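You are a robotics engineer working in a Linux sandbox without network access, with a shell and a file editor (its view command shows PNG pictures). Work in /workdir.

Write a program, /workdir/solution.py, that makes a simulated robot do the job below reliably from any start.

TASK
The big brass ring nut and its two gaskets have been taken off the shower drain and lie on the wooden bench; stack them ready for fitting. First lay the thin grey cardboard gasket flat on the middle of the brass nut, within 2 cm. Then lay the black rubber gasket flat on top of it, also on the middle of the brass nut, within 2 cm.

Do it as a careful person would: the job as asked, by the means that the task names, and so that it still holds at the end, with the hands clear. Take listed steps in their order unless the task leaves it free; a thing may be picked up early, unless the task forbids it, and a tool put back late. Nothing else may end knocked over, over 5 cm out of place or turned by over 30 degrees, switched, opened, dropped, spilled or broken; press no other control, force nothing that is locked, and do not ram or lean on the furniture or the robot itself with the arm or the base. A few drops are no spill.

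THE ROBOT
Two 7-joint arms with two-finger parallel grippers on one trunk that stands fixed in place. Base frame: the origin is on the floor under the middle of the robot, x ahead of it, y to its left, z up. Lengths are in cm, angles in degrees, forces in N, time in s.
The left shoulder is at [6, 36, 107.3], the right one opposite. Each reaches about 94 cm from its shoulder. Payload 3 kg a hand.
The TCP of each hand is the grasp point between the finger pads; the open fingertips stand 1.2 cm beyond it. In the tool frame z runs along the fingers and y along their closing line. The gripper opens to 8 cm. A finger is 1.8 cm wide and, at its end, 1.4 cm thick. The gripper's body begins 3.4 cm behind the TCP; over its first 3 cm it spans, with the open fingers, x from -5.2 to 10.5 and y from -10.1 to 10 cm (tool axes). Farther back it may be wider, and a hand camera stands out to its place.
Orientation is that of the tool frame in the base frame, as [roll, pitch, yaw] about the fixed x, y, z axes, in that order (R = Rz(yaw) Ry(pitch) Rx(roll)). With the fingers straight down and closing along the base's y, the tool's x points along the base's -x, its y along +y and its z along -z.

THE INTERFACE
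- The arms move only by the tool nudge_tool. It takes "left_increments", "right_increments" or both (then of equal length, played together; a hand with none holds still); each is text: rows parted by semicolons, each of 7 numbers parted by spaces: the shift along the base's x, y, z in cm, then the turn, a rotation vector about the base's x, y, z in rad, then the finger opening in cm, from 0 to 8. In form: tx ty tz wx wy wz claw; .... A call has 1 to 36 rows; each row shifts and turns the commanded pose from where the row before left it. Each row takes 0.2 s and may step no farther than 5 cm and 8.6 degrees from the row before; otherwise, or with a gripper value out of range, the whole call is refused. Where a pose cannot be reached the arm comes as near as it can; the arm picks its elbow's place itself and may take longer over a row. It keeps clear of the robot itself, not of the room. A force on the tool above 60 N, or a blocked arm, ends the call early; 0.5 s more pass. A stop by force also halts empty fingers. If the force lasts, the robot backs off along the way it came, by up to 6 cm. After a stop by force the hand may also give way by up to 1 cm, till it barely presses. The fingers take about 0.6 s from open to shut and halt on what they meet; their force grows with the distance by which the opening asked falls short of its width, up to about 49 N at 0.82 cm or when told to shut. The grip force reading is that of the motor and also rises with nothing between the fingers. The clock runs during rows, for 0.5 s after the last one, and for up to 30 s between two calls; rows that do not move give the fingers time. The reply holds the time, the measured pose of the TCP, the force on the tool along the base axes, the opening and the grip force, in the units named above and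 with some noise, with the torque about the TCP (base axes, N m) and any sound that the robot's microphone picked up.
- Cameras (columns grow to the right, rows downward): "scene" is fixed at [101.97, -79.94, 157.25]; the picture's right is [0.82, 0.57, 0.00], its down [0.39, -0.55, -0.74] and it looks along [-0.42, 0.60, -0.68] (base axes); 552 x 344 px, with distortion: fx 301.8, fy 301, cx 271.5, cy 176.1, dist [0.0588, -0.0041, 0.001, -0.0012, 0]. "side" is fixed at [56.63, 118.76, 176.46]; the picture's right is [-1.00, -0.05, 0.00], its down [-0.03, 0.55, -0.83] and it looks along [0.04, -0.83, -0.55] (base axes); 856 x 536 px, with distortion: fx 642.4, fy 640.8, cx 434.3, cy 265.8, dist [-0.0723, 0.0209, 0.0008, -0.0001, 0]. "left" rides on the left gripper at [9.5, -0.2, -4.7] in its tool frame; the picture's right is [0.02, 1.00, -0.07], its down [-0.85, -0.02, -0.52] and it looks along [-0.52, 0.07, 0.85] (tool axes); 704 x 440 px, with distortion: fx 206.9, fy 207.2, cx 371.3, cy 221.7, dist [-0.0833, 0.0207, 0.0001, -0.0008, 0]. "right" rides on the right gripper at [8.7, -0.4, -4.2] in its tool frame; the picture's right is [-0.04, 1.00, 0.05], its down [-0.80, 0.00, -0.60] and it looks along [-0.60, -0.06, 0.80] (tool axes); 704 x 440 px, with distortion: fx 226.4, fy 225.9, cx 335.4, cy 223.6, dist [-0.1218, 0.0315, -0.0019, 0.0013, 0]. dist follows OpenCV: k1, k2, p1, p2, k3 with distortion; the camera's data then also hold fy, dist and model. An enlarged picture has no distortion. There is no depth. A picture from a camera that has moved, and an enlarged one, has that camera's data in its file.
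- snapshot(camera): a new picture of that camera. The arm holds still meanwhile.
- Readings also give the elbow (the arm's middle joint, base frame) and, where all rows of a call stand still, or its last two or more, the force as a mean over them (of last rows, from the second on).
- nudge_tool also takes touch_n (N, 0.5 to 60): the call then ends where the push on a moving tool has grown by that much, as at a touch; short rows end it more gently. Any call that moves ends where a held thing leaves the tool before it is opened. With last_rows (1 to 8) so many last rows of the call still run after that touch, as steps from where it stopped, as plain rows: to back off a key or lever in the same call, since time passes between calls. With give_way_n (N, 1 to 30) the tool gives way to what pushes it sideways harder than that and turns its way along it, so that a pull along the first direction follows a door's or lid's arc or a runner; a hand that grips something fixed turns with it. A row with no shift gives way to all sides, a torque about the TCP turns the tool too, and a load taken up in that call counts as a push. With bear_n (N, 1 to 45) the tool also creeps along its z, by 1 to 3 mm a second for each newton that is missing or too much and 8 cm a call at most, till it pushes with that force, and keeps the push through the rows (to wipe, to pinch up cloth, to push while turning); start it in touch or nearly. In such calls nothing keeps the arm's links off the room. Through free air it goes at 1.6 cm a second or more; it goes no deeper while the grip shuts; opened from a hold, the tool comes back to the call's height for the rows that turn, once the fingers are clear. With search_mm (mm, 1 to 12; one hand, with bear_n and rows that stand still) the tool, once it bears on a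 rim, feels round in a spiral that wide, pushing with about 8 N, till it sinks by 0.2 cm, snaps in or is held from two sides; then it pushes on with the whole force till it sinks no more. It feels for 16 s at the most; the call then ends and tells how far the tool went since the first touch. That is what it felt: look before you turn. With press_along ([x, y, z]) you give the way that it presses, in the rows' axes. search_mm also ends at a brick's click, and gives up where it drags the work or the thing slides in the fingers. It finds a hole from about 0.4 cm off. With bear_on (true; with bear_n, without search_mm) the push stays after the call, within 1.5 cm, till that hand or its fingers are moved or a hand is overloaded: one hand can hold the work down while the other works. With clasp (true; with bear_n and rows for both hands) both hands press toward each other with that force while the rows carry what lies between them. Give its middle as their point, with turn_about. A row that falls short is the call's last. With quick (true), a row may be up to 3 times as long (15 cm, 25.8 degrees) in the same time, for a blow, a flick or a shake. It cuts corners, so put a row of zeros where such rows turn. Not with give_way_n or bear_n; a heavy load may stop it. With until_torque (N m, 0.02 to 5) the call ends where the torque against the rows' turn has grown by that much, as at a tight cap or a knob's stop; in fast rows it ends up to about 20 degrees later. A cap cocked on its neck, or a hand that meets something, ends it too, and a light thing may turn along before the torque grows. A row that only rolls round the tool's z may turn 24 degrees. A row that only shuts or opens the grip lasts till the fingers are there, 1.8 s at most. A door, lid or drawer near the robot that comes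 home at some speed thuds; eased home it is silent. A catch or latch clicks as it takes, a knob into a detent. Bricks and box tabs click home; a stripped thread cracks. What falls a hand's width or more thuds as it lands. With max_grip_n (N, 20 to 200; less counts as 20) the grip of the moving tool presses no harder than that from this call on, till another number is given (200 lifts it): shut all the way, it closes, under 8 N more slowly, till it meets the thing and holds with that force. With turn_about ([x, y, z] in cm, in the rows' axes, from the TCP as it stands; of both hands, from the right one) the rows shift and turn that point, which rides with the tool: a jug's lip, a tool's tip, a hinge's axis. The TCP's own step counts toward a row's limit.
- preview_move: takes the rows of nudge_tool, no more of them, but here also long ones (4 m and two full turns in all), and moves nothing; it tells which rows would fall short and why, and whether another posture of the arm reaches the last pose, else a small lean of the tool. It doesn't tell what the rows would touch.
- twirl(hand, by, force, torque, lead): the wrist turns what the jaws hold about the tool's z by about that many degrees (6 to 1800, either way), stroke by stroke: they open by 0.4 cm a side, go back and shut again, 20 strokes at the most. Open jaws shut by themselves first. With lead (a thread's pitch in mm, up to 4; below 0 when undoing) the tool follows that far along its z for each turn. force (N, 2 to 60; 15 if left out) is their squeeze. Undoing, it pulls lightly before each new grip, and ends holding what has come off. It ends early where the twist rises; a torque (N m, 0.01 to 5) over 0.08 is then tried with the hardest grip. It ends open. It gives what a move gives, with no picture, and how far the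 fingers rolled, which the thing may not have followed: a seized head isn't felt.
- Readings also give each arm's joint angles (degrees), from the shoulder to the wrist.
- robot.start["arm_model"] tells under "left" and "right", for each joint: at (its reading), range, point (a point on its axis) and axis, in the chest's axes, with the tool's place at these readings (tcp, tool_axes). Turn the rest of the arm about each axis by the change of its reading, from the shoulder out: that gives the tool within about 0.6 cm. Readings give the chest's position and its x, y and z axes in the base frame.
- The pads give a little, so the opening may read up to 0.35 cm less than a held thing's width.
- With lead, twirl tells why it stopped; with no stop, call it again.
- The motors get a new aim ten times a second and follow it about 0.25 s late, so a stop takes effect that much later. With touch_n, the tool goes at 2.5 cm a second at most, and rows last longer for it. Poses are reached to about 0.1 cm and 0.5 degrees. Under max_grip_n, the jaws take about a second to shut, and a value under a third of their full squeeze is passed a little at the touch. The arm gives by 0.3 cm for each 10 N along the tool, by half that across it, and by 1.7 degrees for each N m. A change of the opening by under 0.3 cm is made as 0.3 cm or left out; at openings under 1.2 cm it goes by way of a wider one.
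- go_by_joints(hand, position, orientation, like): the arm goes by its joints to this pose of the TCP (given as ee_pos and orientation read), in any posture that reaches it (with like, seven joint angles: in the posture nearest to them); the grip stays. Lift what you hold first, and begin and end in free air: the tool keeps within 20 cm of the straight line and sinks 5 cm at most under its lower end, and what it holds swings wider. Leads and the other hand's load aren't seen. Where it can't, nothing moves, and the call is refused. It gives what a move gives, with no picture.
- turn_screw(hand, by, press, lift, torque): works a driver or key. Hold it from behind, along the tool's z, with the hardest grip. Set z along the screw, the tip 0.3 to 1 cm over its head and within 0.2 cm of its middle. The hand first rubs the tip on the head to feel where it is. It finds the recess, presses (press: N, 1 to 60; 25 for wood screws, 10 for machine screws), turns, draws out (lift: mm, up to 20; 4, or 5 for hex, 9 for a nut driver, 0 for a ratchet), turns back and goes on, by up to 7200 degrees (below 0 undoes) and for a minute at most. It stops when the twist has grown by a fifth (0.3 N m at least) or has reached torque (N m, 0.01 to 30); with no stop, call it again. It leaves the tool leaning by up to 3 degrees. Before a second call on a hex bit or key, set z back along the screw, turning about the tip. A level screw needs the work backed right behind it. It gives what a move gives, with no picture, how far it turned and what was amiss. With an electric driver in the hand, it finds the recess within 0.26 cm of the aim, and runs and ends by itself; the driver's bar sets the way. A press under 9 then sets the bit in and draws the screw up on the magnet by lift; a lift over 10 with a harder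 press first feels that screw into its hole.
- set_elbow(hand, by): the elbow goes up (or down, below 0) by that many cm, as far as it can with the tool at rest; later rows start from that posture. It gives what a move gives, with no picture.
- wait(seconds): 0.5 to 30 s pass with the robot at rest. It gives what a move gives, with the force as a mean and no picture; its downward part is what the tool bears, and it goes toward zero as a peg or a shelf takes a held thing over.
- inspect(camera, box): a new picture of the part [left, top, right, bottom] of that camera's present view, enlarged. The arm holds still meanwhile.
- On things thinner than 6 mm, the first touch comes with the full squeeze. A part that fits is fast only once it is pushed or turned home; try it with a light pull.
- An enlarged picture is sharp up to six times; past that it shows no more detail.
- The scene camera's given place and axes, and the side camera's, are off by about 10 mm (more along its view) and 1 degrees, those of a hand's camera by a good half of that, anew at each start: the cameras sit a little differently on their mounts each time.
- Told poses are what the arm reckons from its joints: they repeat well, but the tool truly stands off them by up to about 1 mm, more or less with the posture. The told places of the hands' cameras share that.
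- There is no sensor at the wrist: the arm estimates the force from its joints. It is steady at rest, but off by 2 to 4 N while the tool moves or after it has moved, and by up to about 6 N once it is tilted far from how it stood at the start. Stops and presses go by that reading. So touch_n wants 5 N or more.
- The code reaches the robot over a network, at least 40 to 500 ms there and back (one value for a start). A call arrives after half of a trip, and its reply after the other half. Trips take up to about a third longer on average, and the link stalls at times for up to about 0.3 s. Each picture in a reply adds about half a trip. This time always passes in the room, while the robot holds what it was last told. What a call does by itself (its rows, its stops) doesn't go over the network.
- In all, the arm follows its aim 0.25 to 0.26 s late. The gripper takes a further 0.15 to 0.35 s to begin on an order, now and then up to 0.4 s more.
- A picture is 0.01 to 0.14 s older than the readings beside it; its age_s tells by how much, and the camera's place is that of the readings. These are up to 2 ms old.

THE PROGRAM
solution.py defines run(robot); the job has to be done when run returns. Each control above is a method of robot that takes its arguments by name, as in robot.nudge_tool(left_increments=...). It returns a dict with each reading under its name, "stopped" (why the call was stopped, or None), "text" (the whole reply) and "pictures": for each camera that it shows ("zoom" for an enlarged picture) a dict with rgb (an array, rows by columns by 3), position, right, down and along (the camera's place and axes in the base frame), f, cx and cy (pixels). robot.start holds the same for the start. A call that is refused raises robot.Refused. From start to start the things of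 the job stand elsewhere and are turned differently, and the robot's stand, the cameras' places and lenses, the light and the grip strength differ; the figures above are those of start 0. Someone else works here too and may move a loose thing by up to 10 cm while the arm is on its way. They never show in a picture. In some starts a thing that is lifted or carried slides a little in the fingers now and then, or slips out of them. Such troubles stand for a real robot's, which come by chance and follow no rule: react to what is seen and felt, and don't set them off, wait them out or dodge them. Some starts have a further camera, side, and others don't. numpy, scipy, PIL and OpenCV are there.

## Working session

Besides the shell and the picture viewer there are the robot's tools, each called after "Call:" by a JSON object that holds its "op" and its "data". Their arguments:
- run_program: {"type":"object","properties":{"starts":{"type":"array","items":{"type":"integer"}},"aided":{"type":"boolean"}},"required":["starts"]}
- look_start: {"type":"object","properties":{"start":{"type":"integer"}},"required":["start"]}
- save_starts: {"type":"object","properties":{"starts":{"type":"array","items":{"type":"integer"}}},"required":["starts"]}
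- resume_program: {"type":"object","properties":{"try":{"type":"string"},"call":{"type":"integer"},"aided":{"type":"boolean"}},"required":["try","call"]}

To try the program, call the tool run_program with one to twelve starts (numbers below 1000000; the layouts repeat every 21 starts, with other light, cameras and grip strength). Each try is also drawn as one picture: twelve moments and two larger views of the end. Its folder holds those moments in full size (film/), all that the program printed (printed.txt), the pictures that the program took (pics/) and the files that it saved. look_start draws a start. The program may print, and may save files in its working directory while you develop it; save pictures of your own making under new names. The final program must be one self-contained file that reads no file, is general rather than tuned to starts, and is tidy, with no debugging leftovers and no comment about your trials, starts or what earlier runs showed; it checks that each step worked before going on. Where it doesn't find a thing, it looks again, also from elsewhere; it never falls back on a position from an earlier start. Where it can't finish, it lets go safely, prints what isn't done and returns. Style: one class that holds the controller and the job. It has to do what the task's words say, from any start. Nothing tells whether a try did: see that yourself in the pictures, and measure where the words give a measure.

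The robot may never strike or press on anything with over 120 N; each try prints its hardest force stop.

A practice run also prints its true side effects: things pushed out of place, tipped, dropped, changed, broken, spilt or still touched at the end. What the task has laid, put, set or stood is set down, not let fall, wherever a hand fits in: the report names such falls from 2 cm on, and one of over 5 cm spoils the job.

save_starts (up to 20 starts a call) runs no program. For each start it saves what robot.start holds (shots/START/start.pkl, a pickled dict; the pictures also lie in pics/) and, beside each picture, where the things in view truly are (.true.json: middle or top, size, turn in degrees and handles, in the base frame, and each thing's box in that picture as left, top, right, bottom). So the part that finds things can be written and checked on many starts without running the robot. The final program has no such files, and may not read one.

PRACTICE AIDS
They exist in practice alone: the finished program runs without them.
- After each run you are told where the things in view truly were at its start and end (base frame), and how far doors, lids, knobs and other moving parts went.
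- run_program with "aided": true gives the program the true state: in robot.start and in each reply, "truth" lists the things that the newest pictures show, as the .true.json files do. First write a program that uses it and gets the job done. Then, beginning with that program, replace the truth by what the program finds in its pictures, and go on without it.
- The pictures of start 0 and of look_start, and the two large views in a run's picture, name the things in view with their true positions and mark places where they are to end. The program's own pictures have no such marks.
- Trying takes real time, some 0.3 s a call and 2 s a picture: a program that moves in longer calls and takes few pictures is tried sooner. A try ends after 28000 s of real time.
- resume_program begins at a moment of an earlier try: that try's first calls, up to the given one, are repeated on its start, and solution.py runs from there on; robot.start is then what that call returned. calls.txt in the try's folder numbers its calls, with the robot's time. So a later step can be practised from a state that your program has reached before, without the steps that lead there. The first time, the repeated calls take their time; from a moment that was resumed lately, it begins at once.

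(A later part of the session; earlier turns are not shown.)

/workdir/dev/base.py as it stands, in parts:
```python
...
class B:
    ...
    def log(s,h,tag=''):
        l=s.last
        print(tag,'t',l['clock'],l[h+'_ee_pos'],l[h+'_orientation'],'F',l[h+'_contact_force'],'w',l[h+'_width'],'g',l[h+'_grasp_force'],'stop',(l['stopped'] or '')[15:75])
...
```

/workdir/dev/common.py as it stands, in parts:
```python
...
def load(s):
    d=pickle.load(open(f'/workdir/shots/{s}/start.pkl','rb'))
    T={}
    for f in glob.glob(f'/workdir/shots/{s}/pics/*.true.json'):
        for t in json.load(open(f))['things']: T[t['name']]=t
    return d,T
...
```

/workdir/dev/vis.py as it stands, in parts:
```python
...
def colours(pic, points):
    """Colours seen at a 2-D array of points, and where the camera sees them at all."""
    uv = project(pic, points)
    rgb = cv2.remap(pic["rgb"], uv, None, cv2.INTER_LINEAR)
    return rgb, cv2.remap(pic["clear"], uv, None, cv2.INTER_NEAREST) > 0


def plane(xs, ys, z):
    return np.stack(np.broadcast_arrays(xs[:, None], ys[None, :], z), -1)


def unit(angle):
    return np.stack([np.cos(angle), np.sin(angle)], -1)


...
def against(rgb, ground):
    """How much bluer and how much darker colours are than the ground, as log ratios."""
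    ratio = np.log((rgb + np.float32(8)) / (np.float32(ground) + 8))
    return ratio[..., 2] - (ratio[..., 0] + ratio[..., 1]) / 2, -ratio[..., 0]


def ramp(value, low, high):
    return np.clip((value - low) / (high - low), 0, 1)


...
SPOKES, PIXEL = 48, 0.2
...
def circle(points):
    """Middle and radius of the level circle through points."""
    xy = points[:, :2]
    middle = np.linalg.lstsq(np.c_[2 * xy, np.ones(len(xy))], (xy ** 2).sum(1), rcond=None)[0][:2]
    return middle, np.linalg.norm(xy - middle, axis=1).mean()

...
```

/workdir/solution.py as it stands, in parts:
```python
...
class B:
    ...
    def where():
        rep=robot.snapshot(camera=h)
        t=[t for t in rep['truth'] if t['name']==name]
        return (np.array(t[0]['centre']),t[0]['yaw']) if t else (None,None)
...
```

View /workdir/dev/m.png

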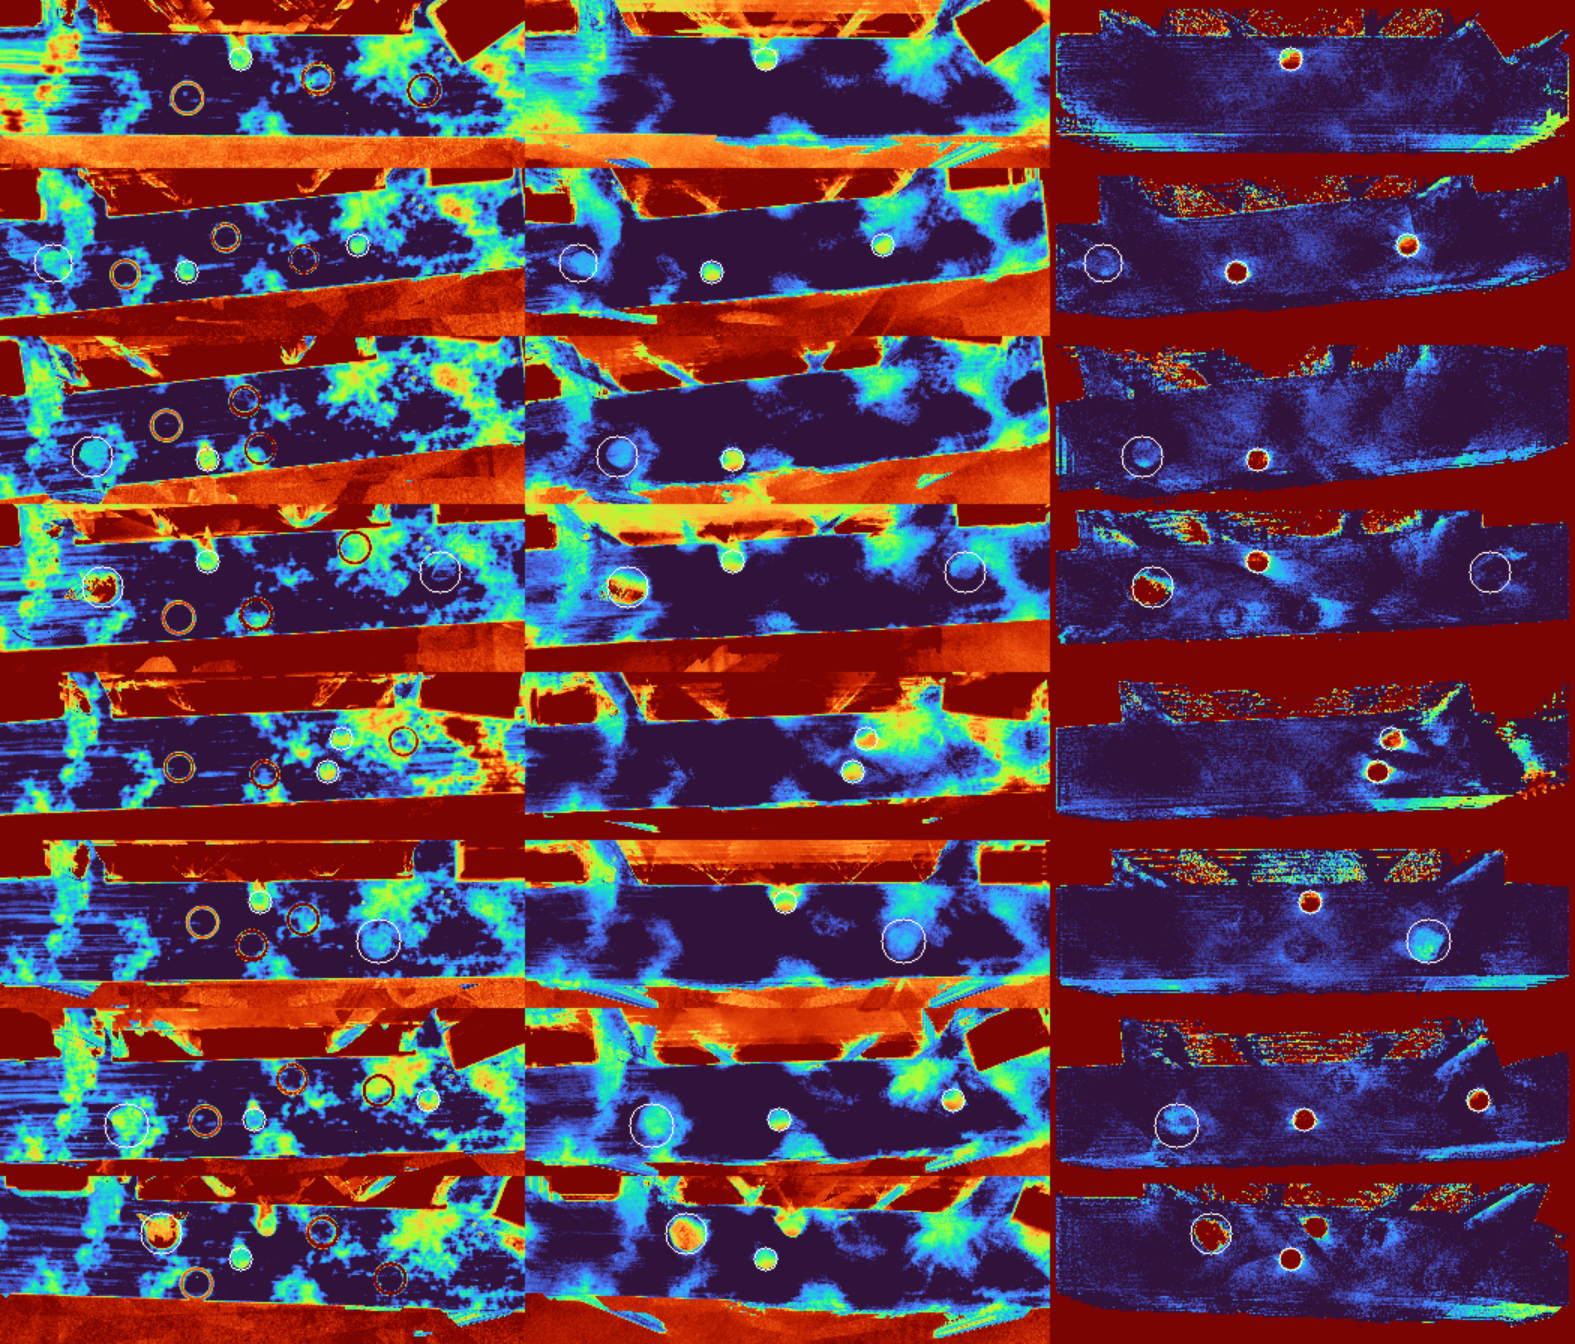

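```bash
cd /workdir; cat > dev/v7.py <<'E'
import sys,time,pickle,warnings; sys.path.insert(0,'dev'); warnings.simplefilter('ignore')
from vis import *
rows=[]
for s in (2,3,4,14,18,23,24,39):
    C=pickle.load(open(f'/tmp/cal{s}.pkl','rb')); V=C['V']; z=C['z']
    t=[t for n,t in C['T'].items() if n.startswith('meas')][0]; c=t['centre']; H=t['size'][2]; print(s,t['size'])
    g=np.arange(-11,11,0.15); row=[]
    V=sorted(V,key=lambda p:np.linalg.norm(p['position'][:2]-c[:2]))[:6]
    for p in V[:5]:
        rgb,seen=colours(p,plane(c[0]+g,c[1]+g,z+H)); row.append(rgb[:,:,::-1])
    for h in (0.2,0.6,H-0.8,H-0.2,H+0.4):
        E=[]
        for p in V:
            rgb,seen=colours(p,plane(c[0]+g,c[1]+g,z+h)); L=cv2.GaussianBlur(np.log(rgb.mean(2)+8),(0,0),1.2)
            m=cv2.GaussianBlur(np.hypot(*np.gradient(L)),(0,0),1); E.append(np.where(seen,np.minimum(m/0.015,1),np.nan))
        row.append(cv2.cvtColor((np.nan_to_num(np.nanmedian(E,0))*255).astype(np.uint8),cv2.COLOR_GRAY2BGR))
    rows.append(np.hstack(row))
cv2.imwrite('dev/m.png',np.vstack(rows))
E
python3 dev/v7.py
```

```text
2 [15.3, 10.6, 13.7]
3 [17.2, 11.9, 14.3]
4 [17.9, 12.4, 16.4]
14 [18.3, 12.7, 14.8]
18 [18.6, 12.9, 15.6]
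23 [15.3, 10.6, 13.7]
24 [17.2, 11.9, 14.3]
39 [18.6, 12.9, 15.6]
```

View /workdir/dev/m.png

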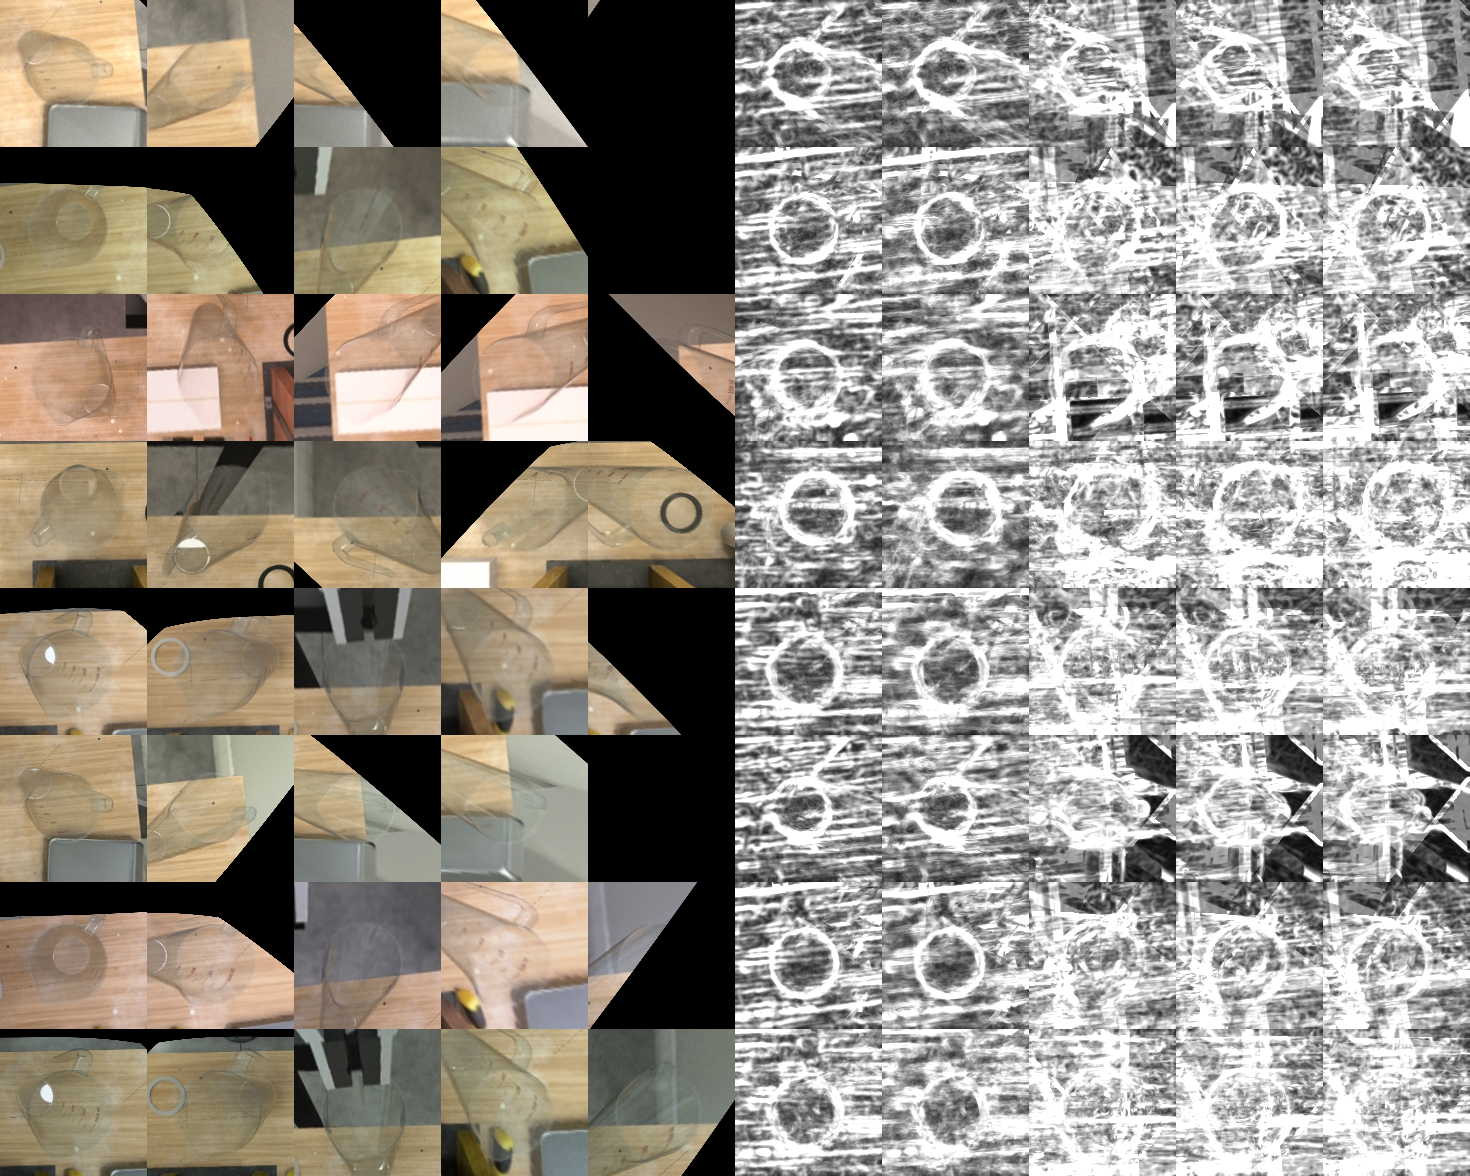

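```bash
cd /workdir; cat >> dev/vis.py <<'E'


def quantile(stack, share):
    """Quantile over the first axis, leaving out NaN."""
    stack = np.sort(stack, 0)
    rank = np.maximum(np.isfinite(stack).sum(0) - 1, 0) * share
    return np.take_along_axis(stack, rank.round().astype(int)[None], 0)[0]


def round_feet(views, xs, ys, z, least=0.2):
    """Circles that all views show on the bench: the feet of pipes, tubs and clear vessels."""
    xs, ys = np.arange(xs[0], xs[-1], PIXEL), np.arange(ys[0], ys[-1], PIXEL)
    ground = plane(xs, ys, z + 0.2)
    edges, weights = 0, 1e-3
    for pic in views:
        rgb, seen = colours(pic, ground)
        gx, gy = np.gradient(cv2.GaussianBlur(np.log(rgb.mean(2) + 8), (0, 0), 0.9))
        steep = (pic["position"][2] - z) / np.linalg.norm(ground - pic["position"], axis=2)
        weight = ndimage.binary_erosion(seen, iterations=3) * steep ** 3
        edges = edges + weight * (gx + 1j * gy) ** 2 / (gx * gx + gy * gy + 0.012 ** 2)
        weights = weights + weight
    edges /= weights
    radii, scores = np.arange(2.3, 6.8, PIXEL), []
    u, v = np.mgrid[-38:39, -38:39] * PIXEL
    for radius in radii:
        rim = np.exp(-(np.hypot(u, v) - radius) ** 2 / 0.06)
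        rim = rim / rim.sum() * np.exp(2j * np.arctan2(v, u))
        scores.append(sum(cv2.filter2D(np.float32(part(edges)), -1, part(rim)) for part in (np.real, np.imag)))
    score, radius = np.max(scores, 0), radii[np.argmax(scores, 0)]
    peaks = np.argwhere((score > least) & (score == ndimage.maximum_filter(score, 41)))
    return [(np.array([xs[i], ys[j]]), radius[i, j], score[i, j]) for i, j in peaks]
E
cat > dev/v8.py <<'E'
import sys,time,pickle,warnings; sys.path.insert(0,'dev')
from vis import *; from common import SURV
for s in SURV:
    C=pickle.load(open(f'/tmp/cal{s}.pkl','rb')); V=C['V']; z=C['z']; xm=np.mean([p[0] for p in C['pl'].values()])
    xs=np.arange(xm-26,xm+30,0.5); ys=np.arange(-85,90,0.5); t0=time.time()
    F=round_feet(V,xs,ys,z); out=[]
    for c,r,sc in sorted(F,key=lambda f:-f[2]):
        n=[(n,np.linalg.norm(c-t['centre'][:2]),min(t['size'][:2])/2) for n,t in C['T'].items() if 'centre' in t and np.linalg.norm(c-t['centre'][:2])<4]
        if n and ('gasket' in n[0][0] or 'lock' in n[0][0]): continue
        out.append(('%s e%.1f r%.1f/%.1f'%(n[0][0][:6],n[0][1],r,n[0][2]) if n else '??(%.0f,%.0f) r%.1f'%(*c,r))+' %.2f'%sc)
    print(s,'%.1fs'%(time.time()-t0),' | '.join(out[:6]))
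E
python3 dev/v8.py
```

```text
0 0.8s ??(96,65) r2.3 0.43 | ??(97,45) r5.1 0.35 | ??(96,-37) r4.7 0.35 | ??(98,60) r2.7 0.33 | ??(93,-51) r3.1 0.32 | ??(94,-45) r2.9 0.32
1 0.7s long p e0.9 r3.5/2.8 0.44 | lid e2.9 r6.5/5.6 0.43 | ??(87,61) r2.3 0.38 | ??(62,62) r5.3 0.37 | ??(96,71) r3.3 0.34 | ??(84,-82) r2.3 0.33
2 0.7s measur e1.4 r4.3/5.3 0.46 | ??(93,-58) r5.5 0.36 | ??(86,2) r3.9 0.36 | ??(83,80) r6.7 0.36 | ??(89,-27) r3.9 0.34 | ??(93,-77) r3.5 0.33
3 0.7s measur e1.4 r4.9/6.0 0.53 | ??(90,9) r4.1 0.38 | ??(83,74) r3.7 0.35 | ??(93,-23) r4.5 0.35 | ??(69,5) r2.3 0.34 | ??(43,79) r3.3 0.34
4 0.7s measur e1.7 r5.1/6.2 0.43 | ??(69,15) r5.1 0.36 | long p e0.1 r3.3/3.1 0.36 | ??(75,-61) r6.7 0.35 | ??(46,50) r6.7 0.35 | ??(24,39) r3.1 0.35
5 0.7s ??(88,8) r3.7 0.40 | lid e1.2 r5.1/5.4 0.39 | ??(86,-10) r3.7 0.35 | ??(82,85) r3.1 0.34 | ??(60,-4) r4.7 0.33 | ??(89,40) r2.3 0.33
6 0.7s ??(88,13) r4.1 0.43 | ??(85,61) r2.3 0.42 | ??(91,47) r2.3 0.36 | ??(83,57) r2.7 0.35 | ??(89,0) r4.3 0.35 | ??(86,45) r4.1 0.35
7 0.7s ??(97,28) r3.9 0.34 | ??(82,81) r3.3 0.33 | ??(88,81) r3.1 0.33 | ??(103,79) r3.5 0.32 | ??(71,84) r2.3 0.32 | ??(85,-68) r4.7 0.31
8 0.7s ??(78,62) r2.3 0.45 | ??(84,5) r3.7 0.43 | lid e0.4 r4.1/5.2 0.40 | ??(80,45) r4.3 0.40 | ??(69,-11) r2.7 0.38 | ??(79,74) r5.1 0.35
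9 0.7s ??(87,21) r4.3 0.38 | ??(92,-61) r4.3 0.37 | ??(83,61) r2.7 0.36 | ??(80,80) r6.5 0.36 | long p e0.5 r3.3/3.0 0.35 | ??(85,47) r4.1 0.35
10 0.7s ??(87,-39) r4.3 0.47 | short  e1.9 r3.3/2.8 0.45 | ??(87,-9) r3.7 0.43 | ??(88,48) r4.5 0.40 | ??(88,34) r3.9 0.40 | ??(87,10) r3.7 0.37
11 0.7s ??(90,73) r4.9 0.34 | ??(84,60) r2.3 0.34 | ??(89,-34) r4.3 0.33 | long p e4.0 r3.3/2.9 0.33 | medium e0.8 r3.7/2.9 0.33 | ??(91,-46) r4.1 0.32
12 0.7s short  e0.1 r2.9/2.9 0.41 | ??(86,52) r2.5 0.40 | ??(91,73) r5.9 0.36 | ??(89,-34) r4.3 0.35 | ??(80,81) r6.7 0.34 | ??(87,40) r4.5 0.34
13 0.7s lid e0.1 r4.5/5.3 0.40 | ??(92,1) r3.7 0.38 | ??(92,74) r6.1 0.36 | long p e0.8 r3.3/2.8 0.34 | ??(94,-22) r3.5 0.33 | ??(90,-44) r4.9 0.33
14 0.7s measur e1.4 r5.1/6.3 0.55 | ??(90,57) r2.5 0.41 | ??(92,11) r4.5 0.39 | ??(92,-2) r4.3 0.39 | ??(92,-36) r4.3 0.38 | ??(92,-31) r4.1 0.36
15 0.7s ??(102,66) r6.5 0.37 | ??(96,39) r4.3 0.36 | ??(96,24) r4.3 0.36 | ??(85,-61) r5.3 0.36 | lid e2.1 r5.9/5.3 0.35 | ??(84,-70) r4.5 0.34
16 0.7s ??(91,1) r4.1 0.37 | ??(89,-19) r4.1 0.36 | ??(96,32) r5.7 0.36 | ??(56,-6) r2.7 0.36 | ??(86,-54) r3.3 0.34 | ??(92,89) r3.1 0.34
17 0.7s ??(85,48) r4.9 0.40 | ??(38,-43) r2.9 0.38 | ??(79,66) r2.3 0.34 | ??(86,24) r3.9 0.34 | ??(91,-22) r3.7 0.33 | ??(84,61) r4.7 0.33
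18 0.7s measur e1.8 r5.3/6.5 0.43 | ??(84,57) r2.7 0.42 | short  e0.6 r3.5/3.0 0.37 | ??(90,-53) r3.9 0.35 | ??(64,13) r4.3 0.35 | ??(86,42) r4.1 0.33
19 0.7s ??(71,-1) r3.9 0.36 | ??(97,65) r2.3 0.36 | long p e0.4 r3.7/3.1 0.33 | ??(101,78) r6.5 0.31 | ??(96,59) r4.1 0.31 | ??(97,-32) r4.5 0.30
20 0.7s ??(96,81) r6.3 0.37 | ??(96,64) r6.5 0.37 | long p e0.9 r3.9/3.1 0.36 | ??(77,30) r6.5 0.34 | ??(91,-48) r4.5 0.34 | ??(60,62) r2.3 0.31
23 0.7s measur e1.2 r4.3/5.3 0.42 | ??(86,3) r3.9 0.36 | ??(38,85) r6.1 0.35 | ??(93,-58) r5.1 0.35 | medium e0.3 r3.1/2.8 0.34 | ??(83,81) r6.7 0.34
24 0.7s measur e1.2 r4.9/6.0 0.56 | long p e0.1 r3.1/3.0 0.36 | ??(93,-24) r4.3 0.36 | ??(69,5) r2.3 0.36 | ??(90,9) r4.1 0.34 | ??(62,22) r2.3 0.33
39 0.7s ??(68,-48) r3.7 0.39 | short  e0.5 r3.5/3.0 0.38 | measur e1.8 r5.1/6.5 0.37 | ??(84,57) r2.7 0.35 | ??(90,-53) r4.3 0.34 | ??(44,83) r5.1 0.32
```

```bash
cd /workdir; python3 - <<'E'
s=open('dev/vis.py').read()
s=s.replace('''    return [(np.array([xs[i], ys[j]]), radius[i, j], score[i, j]) for i, j in peaks]
''','''    angle, feet = np.linspace(0, 2 * np.pi, 96, endpoint=False), []
    for i, j in peaks:
        rim = ndimage.map_coordinates(edges, ((i, j) + radius[i, j] / PIXEL * unit(angle)).T, order=1)
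        arcs = ndimage.uniform_filter1d((rim * np.exp(-2j * angle)).real, 6, mode="wrap")
        feet.append((np.array([xs[i], ys[j]]), radius[i, j], np.percentile(arcs, 20)))
    return feet
''')
open('dev/vis.py','w').write(s)
E
sed -i 's/out\[:6\]/out[:4]/' dev/v8.py; python3 dev/v8.py
```

```text
0 0.8s ??(93,-51) r3.1 0.11 | ??(96,-37) r4.7 0.11 | ??(55,-54) r3.5 0.10 | ??(82,2) r5.3 0.10
1 0.7s long p e0.9 r3.5/2.8 0.31 | lid e2.9 r6.5/5.6 0.25 | ??(78,-41) r2.7 0.18 | ??(53,-63) r2.7 0.17
2 0.7s measur e1.4 r4.3/5.3 0.24 | long p e0.6 r3.3/2.8 0.23 | medium e0.5 r3.1/2.8 0.18 | ??(89,-27) r3.9 0.12
3 0.7s measur e1.4 r4.9/6.0 0.44 | ??(79,-39) r2.9 0.16 | ??(57,11) r3.9 0.12 | ??(69,5) r2.3 0.11
4 0.7s measur e1.7 r5.1/6.2 0.30 | ??(30,-64) r2.7 0.28 | long p e0.1 r3.3/3.1 0.27 | ??(23,-39) r2.5 0.25
5 0.7s lid e1.2 r5.1/5.4 0.32 | ??(67,-51) r2.7 0.17 | ??(88,8) r3.7 0.16 | ??(60,-4) r4.7 0.14
6 0.7s ??(88,13) r4.1 0.29 | ??(91,47) r2.3 0.21 | long p e0.3 r3.3/2.9 0.20 | ??(78,-43) r2.7 0.20
7 0.7s ??(90,-50) r2.7 0.22 | ??(73,-55) r2.7 0.21 | ??(65,62) r2.5 0.14 | ??(82,81) r3.3 0.09
8 0.7s lid e0.4 r4.1/5.2 0.25 | ??(38,-41) r2.7 0.24 | ??(84,5) r3.7 0.23 | ??(75,-38) r2.7 0.20
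9 0.7s long p e0.5 r3.3/3.0 0.23 | ??(76,-46) r2.9 0.19 | ??(87,21) r4.3 0.17 | ??(89,-54) r2.3 0.14
10 0.7s ??(87,-39) r4.3 0.30 | short  e1.9 r3.3/2.8 0.26 | long p e0.0 r2.9/2.8 0.21 | ??(88,34) r3.9 0.19
11 0.7s medium e0.8 r3.7/2.9 0.29 | ??(89,-34) r4.3 0.17 | ??(84,41) r4.1 0.12 | ??(52,83) r2.5 0.11
12 0.7s short  e0.1 r2.9/2.9 0.25 | ??(75,-47) r2.7 0.20 | ??(87,40) r4.5 0.16 | ??(86,52) r2.5 0.15
13 0.7s lid e0.1 r4.5/5.3 0.28 | long p e0.8 r3.3/2.8 0.24 | ??(82,-42) r2.7 0.16 | ??(94,-22) r3.5 0.12
14 0.7s measur e1.4 r5.1/6.3 0.50 | ??(94,63) r3.9 0.19 | ??(52,50) r2.5 0.18 | short  e0.9 r2.5/3.1 0.17
15 0.7s lid e2.1 r5.9/5.3 0.24 | ??(85,-61) r5.3 0.23 | ??(90,-50) r2.5 0.15 | ??(72,-55) r2.7 0.11
16 0.7s medium e1.1 r4.1/3.0 0.19 | ??(43,41) r2.3 0.17 | ??(74,-44) r4.1 0.12 | ??(75,56) r2.5 0.11
17 0.7s ??(38,-43) r2.9 0.31 | ??(46,-48) r2.3 0.20 | ??(46,-65) r2.7 0.19 | ??(78,-44) r2.9 0.16
18 0.7s measur e1.8 r5.3/6.5 0.35 | short  e0.6 r3.5/3.0 0.33 | medium e0.9 r2.3/3.0 0.23 | ??(64,13) r4.3 0.20
19 0.7s long p e0.4 r3.7/3.1 0.25 | ??(82,-51) r3.1 0.12 | ??(96,59) r4.1 0.10 | ??(86,-21) r3.7 0.09
20 0.7s long p e0.9 r3.9/3.1 0.30 | ??(74,-60) r2.9 0.17 | ??(93,35) r3.7 0.16 | ??(77,30) r6.5 0.15
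23 0.7s measur e1.2 r4.3/5.3 0.21 | long p e0.5 r3.3/2.8 0.19 | medium e0.3 r3.1/2.8 0.18 | ??(76,-41) r2.7 0.14
24 0.7s measur e1.2 r4.9/6.0 0.56 | long p e0.1 r3.1/3.0 0.29 | ??(79,-38) r2.9 0.19 | ??(60,79) r2.5 0.16
39 0.7s short  e0.5 r3.5/3.0 0.31 | measur e1.8 r5.1/6.5 0.26 | ??(64,13) r4.3 0.21 | ??(90,-53) r4.3 0.15
```

```bash
cd /workdir; cat >> dev/vis.py <<'E'


CELL = 0.5


def map_bench(views, z, places, radius):
    """Edges of the free strip of bench, and the things that stand on it as (middle, radius)."""
    xs = np.mean([place[0] for place in places]) + np.arange(-40, 40, CELL)
    ys = np.arange(-95, 100, CELL)
    xy = plane(xs, ys, 0)[..., :2]

    def tints(pic, height):
        rgb, seen = colours(pic, plane(xs, ys, z + height))
        return [np.where(seen, tint, np.nan) for tint in against(rgb, pic["wood"])]

    blue, dark = np.swapaxes([tints(pic, 0) for pic in views], 0, 1)
    foreign = quantile(np.maximum(ramp(blue, 0.05, 0.25), ramp(dark, 0.35, 0.85)), 0.3)
    ground = np.nan_to_num(quantile(blue, 0.3), nan=1)

    known, steps = np.isfinite(foreign) & (abs(ys) < 50), []
    for ahead in unit(np.radians(np.arange(-14, 14.1, 0.5))):
        bins = (xy[known] @ ahead / CELL).round().astype(int) + 100
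        count = np.bincount(bins, minlength=450)
        mean = np.where(count > 40, np.bincount(bins, foreign[known], 450) / np.maximum(count, 1), 1)
        steps.append((ahead, ndimage.gaussian_filter1d(mean, 1.5, order=1)))
    depth = (np.arange(450) - 100) * CELL

    def edges(ahead, step):
        rings = np.array(places) @ ahead
        return (np.where((depth < rings.min()) & (depth > rings.max() - 40), -step, 0),
                np.where((depth > rings.max() + 3) & (depth < rings.min() + 40), step, 0))

    ahead, step = max(steps, key=lambda s: sum(edge.max() for edge in edges(*s)))
    front, back = (depth[edge.argmax()] for edge in edges(ahead, step))

    excess = []
    for pic, height in itertools.product(views, (2, 4, 6, 8)):
        eye = pic["position"]
        behind = eye[:2] + (xy - eye[:2]) * (eye[2] - z) / (eye[2] - z - height)
        behind = ndimage.map_coordinates(ground, np.moveaxis(behind - xy[0, 0], -1, 0) / CELL, order=1, cval=1)
        excess.append(np.where(abs(behind) < 0.14, tints(pic, height)[0] - behind, np.nan))
    strip = (xy @ ahead > front) & (xy @ ahead < back)
    standing = strip & (quantile(excess, 0.4) > 0.055) & (ground > 0.04) & (np.isfinite(excess).sum(0) > 4)
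    labels, count = ndimage.label(ndimage.binary_opening(ndimage.binary_closing(standing), iterations=3))
    things = []
    for k in range(count):
        middle, size = cv2.minEnclosingCircle(np.float32(xy[labels == k + 1]))
        things.append((np.array(middle), size))
    return ahead, front, back, things, (xs, ys, foreign, quantile(excess, 0.4), labels)
E
cat > dev/v9.py <<'E'
import sys,time,pickle,warnings; sys.path.insert(0,'dev')
from vis import *; from common import SURV
ims=[]
for s in SURV:
    C=pickle.load(open(f'/tmp/cal{s}.pkl','rb')); V=C['V']; z=C['z']; t0=time.time()
    a,f,b,F,(xs,ys,fo,ex,lab)=map_bench(V,z,list(C['pl'].values()),C['R']); out=[]
    TT={n:t for n,t in C['T'].items() if ('pipe' in n and 'seal' not in n) or n.startswith('wash')}
    for c,r in F:
        n=[(n,np.linalg.norm(c-t['centre'][:2]),min(t['size'][:2])/2) for n,t in TT.items() if np.linalg.norm(c-t['centre'][:2])<4]
        out.append('%s e%.1f r%.1f/%.1f m%.1f'%(n[0][0][:4],n[0][1],r,n[0][2],r-n[0][1]-n[0][2]) if n else '??(%.0f,%.0f) r%.1f'%(*c,r))
        if n: del TT[n[0][0]]
    print(s,'%.1fs'%(time.time()-t0),'%.1f %.1f %.1f'%(np.degrees(np.arcsin(a[1])),f,b-f),' | '.join(out),'MISSED %s'%list(TT) if TT else '')
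    im=cv2.applyColorMap((np.nan_to_num(ex/0.12,nan=1).clip(0,1)*255).astype(np.uint8),cv2.COLORMAP_TURBO)
    d=plane(xs,ys,0)[...,:2]@a; o=(d<f)|(d>b); im[o]=(np.nan_to_num(fo,nan=1)[o,None]*200).astype(np.uint8)
    for c,r in F: cv2.circle(im,(int((c[1]-ys[0])*2+.5),int((c[0]-xs[0])*2+.5)),int(r*2+1.5),(255,255,255),1)
    ims.append(im[::-1,::-1])
cv2.imwrite('dev/m.png',np.vstack([np.hstack(ims[i:i+4]) for i in range(0,24,4)]))
E
python3 dev/v9.py
```

```text
0 0.5s 0.0 58.5 33.5 ??(65,-80) r3.6 | long e0.1 r3.1/3.1 m-0.1 
1 0.4s 3.0 56.0 30.0 wash e2.1 r5.1/5.2 m-2.2 | long e1.2 r2.8/2.8 m-1.2 
2 0.4s 5.5 52.0 30.0 medi e0.0 r2.7/2.8 m-0.1 | long e0.1 r2.7/2.8 m-0.2 
3 0.4s 6.0 54.0 32.0 long e0.0 r3.0/3.0 m-0.1 
4 0.4s 3.5 31.0 33.5 wash e1.3 r5.5/5.9 m-1.7 | long e0.3 r3.2/3.1 m-0.2 
5 0.4s -6.0 53.0 30.0 wash e0.6 r5.1/5.0 m-0.5 
6 0.4s 4.5 54.5 30.5 medi e0.2 r2.9/2.9 m-0.1 | long e0.5 r3.8/2.9 m0.5 | ??(86,-36) r3.2 
7 0.4s -6.5 59.5 29.5  
8 0.4s 6.0 51.5 29.0 wash e0.5 r4.9/4.8 m-0.4 
9 0.4s 3.5 51.5 32.5 long e0.2 r3.1/3.0 m-0.1 
10 0.4s -1.0 54.0 30.0 long e0.6 r2.8/2.8 m-0.6 MISSED ['short pvc pipe']
11 0.4s 2.5 52.5 30.0 medi e0.4 r3.3/2.9 m0.0 | ??(71,-68) r2.0 | long e1.7 r4.0/2.9 m-0.5 
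12 0.4s 2.5 53.5 30.5 shor e1.5 r3.8/2.9 m-0.5 
13 0.4s 6.0 58.5 29.5 long e0.1 r2.7/2.8 m-0.1 | wash e0.7 r4.9/4.9 m-0.7 
14 0.4s 0.5 55.0 33.0 shor e0.4 r3.3/3.1 m-0.2 
15 0.4s -7.0 59.5 29.0 wash e0.6 r4.7/5.0 m-0.8 
16 0.4s -6.0 54.0 32.5 medi e0.4 r3.5/3.0 m0.1 
17 0.4s 5.5 52.0 33.0  
18 0.4s 1.5 50.5 32.5 shor e0.3 r2.9/3.0 m-0.5 | medi e0.5 r4.0/3.0 m0.5 
19 0.4s 0.5 60.0 33.0 long e0.7 r3.8/3.1 m-0.1 
20 0.4s -2.0 55.5 32.5 long e0.1 r3.1/3.1 m-0.1 | wash e0.5 r5.7/5.8 m-0.5 | ??(81,1) r3.2 
23 0.4s 6.0 52.0 30.0 medi e0.4 r2.6/2.8 m-0.6 | long e0.2 r2.8/2.8 m-0.2 
24 0.4s 6.5 54.0 32.0 long e0.4 r3.1/3.0 m-0.4 
39 0.4s 1.5 50.5 32.0 shor e0.3 r2.9/3.0 m-0.5 | medi e1.2 r2.8/3.0 m-1.4 
```

View /workdir/dev/m.png

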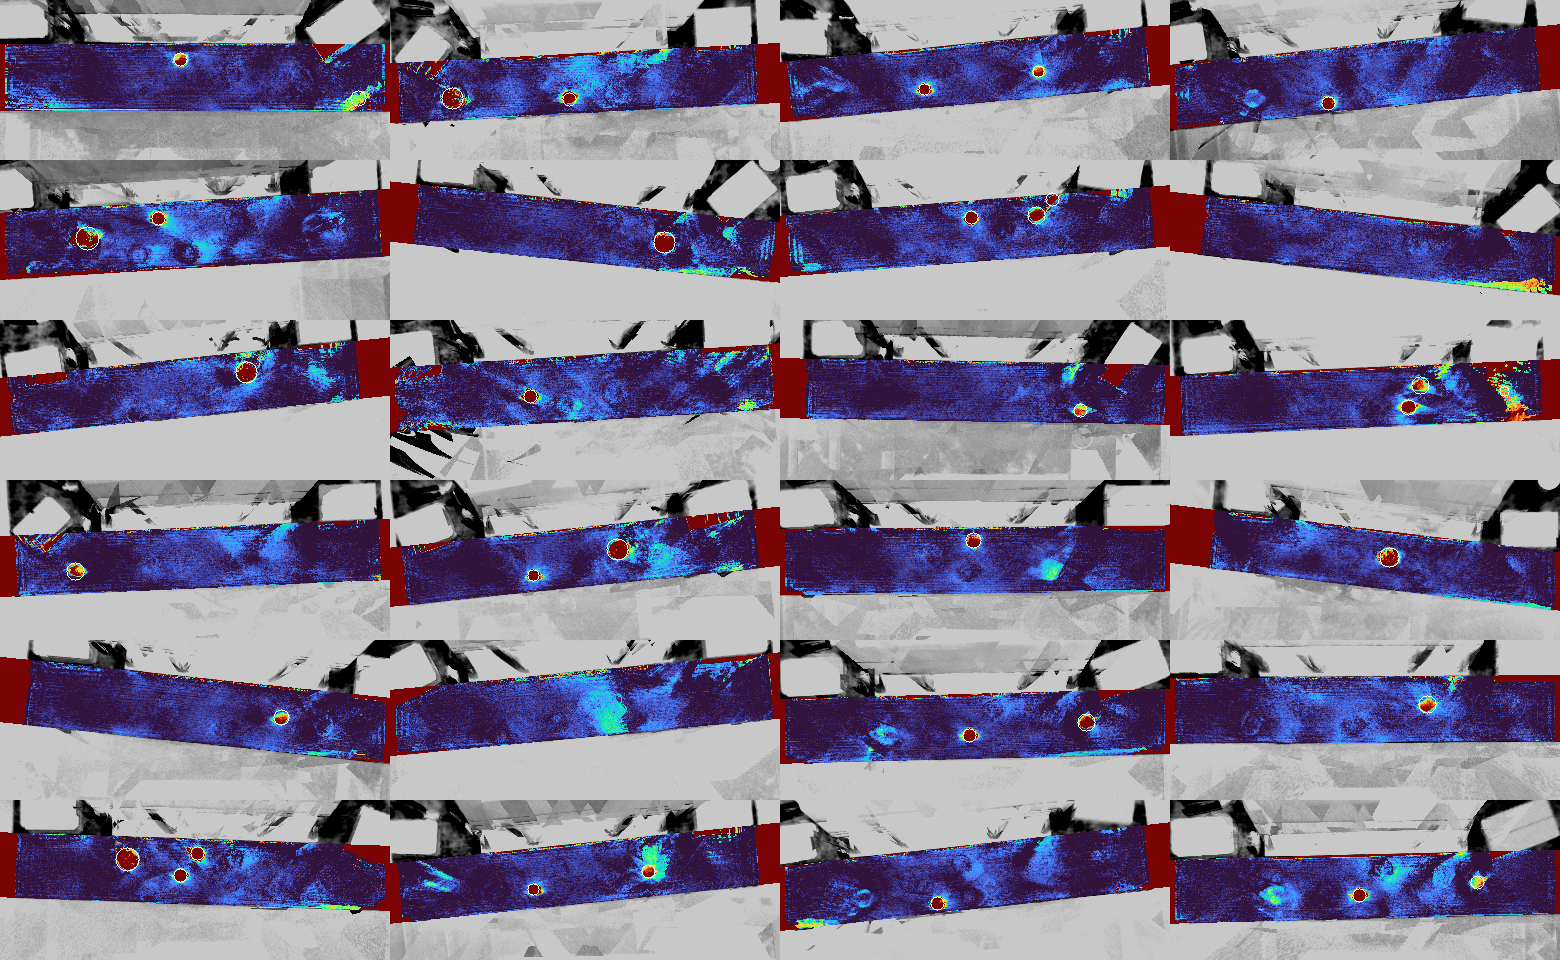

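```bash
cd /workdir; cat >> dev/vis.py <<'E'


def level_circles(views, xs, ys, z, radii):
    """Whole circles at height z on which the views' edges agree, as (score, middle, radius)."""
    level, pixel = plane(xs, ys, z), xs[1] - xs[0]
    edges, weights = np.zeros(level.shape[:2], np.complex64), np.full(level.shape[:2], 0.03)
    for pic in views:
        height = pic["position"][2] - z
        near = abs(ys - pic["position"][1]) < 2 * height
        if near.sum() > 9:
            rgb, seen = colours(pic, level[:, near])
            gx, gy = np.gradient(cv2.GaussianBlur(np.log(rgb.mean(2, np.float32) + 8), (0, 0), 0.8))
            steep = height / np.linalg.norm(level[:, near] - pic["position"], axis=2)
            weight = cv2.erode(np.uint8(seen), None, iterations=3) * steep ** 3
            edges[:, near] += weight * (gx + 1j * gy) ** 2 / (gx * gx + gy * gy + 0.015 ** 2)
            weights[:, near] += weight
    edges /= weights
    u, v = np.mgrid[-30:31, -30:31] * pixel
    scores = []
    for radius in radii:
        rim = np.exp(-(np.hypot(u, v) - radius) ** 2 / 0.07)
        rim = rim / rim.sum() * np.exp(2j * np.arctan2(v, u))
        scores.append(sum(cv2.filter2D(part(edges), -1, part(rim)) for part in (np.real, np.imag)))
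    score, radius = np.max(scores, 0), radii[np.argmax(scores, 0)]
    angle, circles = np.linspace(0, 2 * np.pi, 96, endpoint=False), []
    for i, j in np.argwhere((score > 0.25) & (score == ndimage.maximum_filter(score, 21))):
        rim = ndimage.map_coordinates(edges, ((i, j) + radius[i, j] / pixel * unit(angle)).T, order=1)
        arcs = ndimage.uniform_filter1d((rim * np.exp(-2j * angle)).real, 6, mode="wrap")
        circles.append((np.percentile(arcs, 20), level[i, j, :2], radius[i, j]))
    return circles
E
cat > dev/v10.py <<'E'
import sys,time,pickle,warnings; sys.path.insert(0,'dev')
from vis import *; from common import SURV
for s in SURV:
    C=pickle.load(open(f'/tmp/cal{s}.pkl','rb')); V=C['V']; z=C['z']; 
    a,f,b,F,_=map_bench(V,z,list(C['pl'].values()),C['R']); out=[]; t0=time.time()
    ys=np.arange(-80,85,0.25); e=np.array([(d-y*a[1])/a[0] for d in (f,b) for y in ys[[0,-1]]]); xs=np.arange(e.min()-3,e.max()+3,0.25)
    A=[(*c,h) for h in np.arange(7,18.5,0.6) for c in level_circles(V,xs,ys,z+h,np.arange(2.4,6.7,0.25)) if f<c[1]@a<b]
    K=[]
    for c in sorted(A,key=lambda c:-c[0]):
        if all(np.linalg.norm(c[1]-k[1])>c[2]+k[2] for k in K): K.append(c)
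    TT={n:t for n,t in C['T'].items() if ('pipe' in n and 'seal' not in n) or n.startswith('lid') or n.startswith('meas')}
    for sc,c,r,h in K[:len(TT)+2]:
        n=[(n,np.linalg.norm(c-t['centre'][:2]),min(t['size'][:2])/2,t['foot_top_z'][1]-z) for n,t in TT.items() if np.linalg.norm(c-t['centre'][:2])<4]
        out.append(('%s e%.1f r%.1f/%.1f h%.1f/%.1f'%(n[0][0][:4],n[0][1],r,n[0][2],h,n[0][3]) if n else '??(%.0f,%.0f) r%.1f h%.1f'%(*c,r,h))+' %.2f'%sc)
        if n: del TT[n[0][0]]
    print(s,'%.0fs'%(time.time()-t0),' | '.join(out),'MISSED %s'%list(TT) if TT else '')
E
python3 dev/v10.py
```

```text
0 5s long e0.2 r2.6/3.1 h16.0/16.2 0.84 | ??(82,-16) r2.6 h18.4 0.70 | ??(81,-50) r2.4 h18.4 0.60 
1 5s long e0.2 r2.4/2.8 h14.2/14.9 0.84 | lid e0.2 r3.9/5.6 h10.6/11.1 0.76 | ??(62,-12) r2.4 h18.4 0.62 | ??(79,21) r2.6 h17.2 0.53 
2 6s medi e0.1 r2.4/2.8 h11.2/12.6 0.89 | long e0.2 r2.4/2.8 h14.2/15.5 0.87 | ??(74,16) r2.4 h18.4 0.63 | ??(71,-15) r2.4 h18.4 0.62 | ??(57,-12) r2.4 h18.4 0.54 MISSED ['measuring jug']
3 6s long e0.2 r2.6/3.0 h15.4/15.8 0.84 | ??(79,13) r2.6 h18.4 0.64 | ??(59,8) r2.4 h18.4 0.55 | meas e0.4 r2.6/6.0 h16.0/14.6 0.45 
4 6s lid e0.1 r4.4/6.3 h11.8/11.7 0.96 | long e0.1 r2.6/3.1 h16.0/15.9 0.88 | ??(60,-23) r2.4 h17.8 0.57 | ??(37,9) r2.4 h16.6 0.53 | ??(37,-5) r2.6 h18.4 0.46 MISSED ['measuring jug']
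5 6s lid e0.1 r3.6/5.4 h10.0/10.3 0.94 | ??(76,-16) r2.4 h18.4 0.63 | ??(57,-12) r2.4 h18.4 0.63 
6 6s medi e0.2 r2.6/2.9 h11.8/12.2 0.78 | long e0.1 r2.4/2.9 h14.2/15.1 0.71 | ??(75,-16) r2.6 h17.8 0.68 | ??(72,-44) r2.4 h17.8 0.44 
7 6s ??(69,-16) r2.4 h18.4 0.60 | ??(58,-24) r2.9 h16.6 0.58 
8 6s lid e0.1 r3.6/5.2 h9.4/9.9 0.92 | ??(53,12) r2.4 h18.4 0.86 | ??(70,-11) r2.4 h18.4 0.68 
9 5s long e0.2 r2.6/3.0 h15.4/15.6 0.87 | ??(71,-15) r2.4 h17.8 0.71 | ??(55,64) r2.6 h17.2 0.65 
10 4s long e0.1 r2.4/2.8 h14.2/14.8 0.90 | shor e0.1 r2.4/2.8 h9.4/10.0 0.86 | ??(74,-16) r2.4 h18.4 0.75 | ??(58,-35) r2.4 h18.4 0.63 
11 5s long e0.1 r2.4/2.9 h14.2/14.8 0.88 | medi e0.2 r2.4/2.9 h11.2/11.9 0.82 | ??(77,-47) r2.4 h18.4 0.65 | ??(76,-30) r2.4 h18.4 0.54 
12 5s shor e0.2 r2.4/2.9 h9.4/9.7 0.91 | ??(75,13) r2.4 h18.4 0.71 | ??(62,8) r2.4 h18.4 0.56 
13 5s lid e0.1 r3.6/5.3 h10.0/9.9 0.94 | long e0.1 r2.4/2.8 h14.2/14.1 0.83 | ??(80,-42) r2.4 h17.8 0.69 | ??(79,-26) r2.4 h17.2 0.58 
14 4s shor e0.4 r2.9/3.1 h10.6/10.6 0.81 | ??(79,-14) r2.4 h18.4 0.78 | ??(63,9) r2.6 h18.4 0.56 | ??(75,12) r2.4 h18.4 0.47 MISSED ['measuring jug']
15 6s lid e0.1 r3.6/5.3 h10.0/10.1 0.94 | ??(82,-24) r2.6 h16.0 0.57 | ??(62,-31) r2.4 h18.4 0.57 
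16 6s medi e0.1 r2.6/3.0 h12.4/12.8 0.93 | ??(51,-45) r2.6 h18.4 0.72 | ??(59,-61) r2.4 h18.4 0.70 
17 6s ??(55,13) r2.6 h17.8 0.73 | ??(72,-10) r2.4 h18.4 0.65 
18 5s medi e0.1 r2.6/3.0 h12.4/12.7 0.91 | shor e0.1 r2.9/3.0 h10.6/10.7 0.80 | ??(78,-13) r2.6 h17.8 0.70 | ??(77,-44) r2.4 h18.4 0.66 | ??(76,-26) r2.4 h18.4 0.61 MISSED ['measuring jug']
19 5s long e0.2 r2.6/3.1 h16.0/16.6 0.83 | ??(81,-14) r2.6 h18.4 0.75 | ??(64,11) r2.6 h18.4 0.55 
20 5s lid e0.1 r4.4/6.2 h11.2/11.8 0.93 | long e0.0 r2.9/3.1 h16.0/15.9 0.80 | ??(54,-36) r2.6 h13.0 0.70 | ??(60,-38) r2.4 h18.4 0.70 
23 5s medi e0.0 r2.4/2.8 h11.2/11.3 0.88 | long e0.0 r2.4/2.8 h14.2/14.2 0.81 | ??(58,-12) r2.4 h18.4 0.75 | ??(73,16) r2.4 h18.4 0.74 | ??(70,-15) r2.4 h17.8 0.63 MISSED ['measuring jug']
24 6s long e0.2 r2.6/3.0 h15.4/15.7 0.87 | ??(79,14) r2.6 h18.4 0.68 | ??(59,8) r2.4 h18.4 0.54 | ??(75,43) r2.4 h18.4 0.51 MISSED ['measuring jug']
39 5s medi e0.1 r2.6/3.0 h12.4/13.6 0.89 | shor e0.1 r2.9/3.0 h10.6/11.6 0.82 | ??(79,-13) r2.6 h18.4 0.67 | ??(77,-43) r2.6 h18.4 0.64 | ??(77,-26) r2.6 h18.4 0.51 MISSED ['measuring jug']
```

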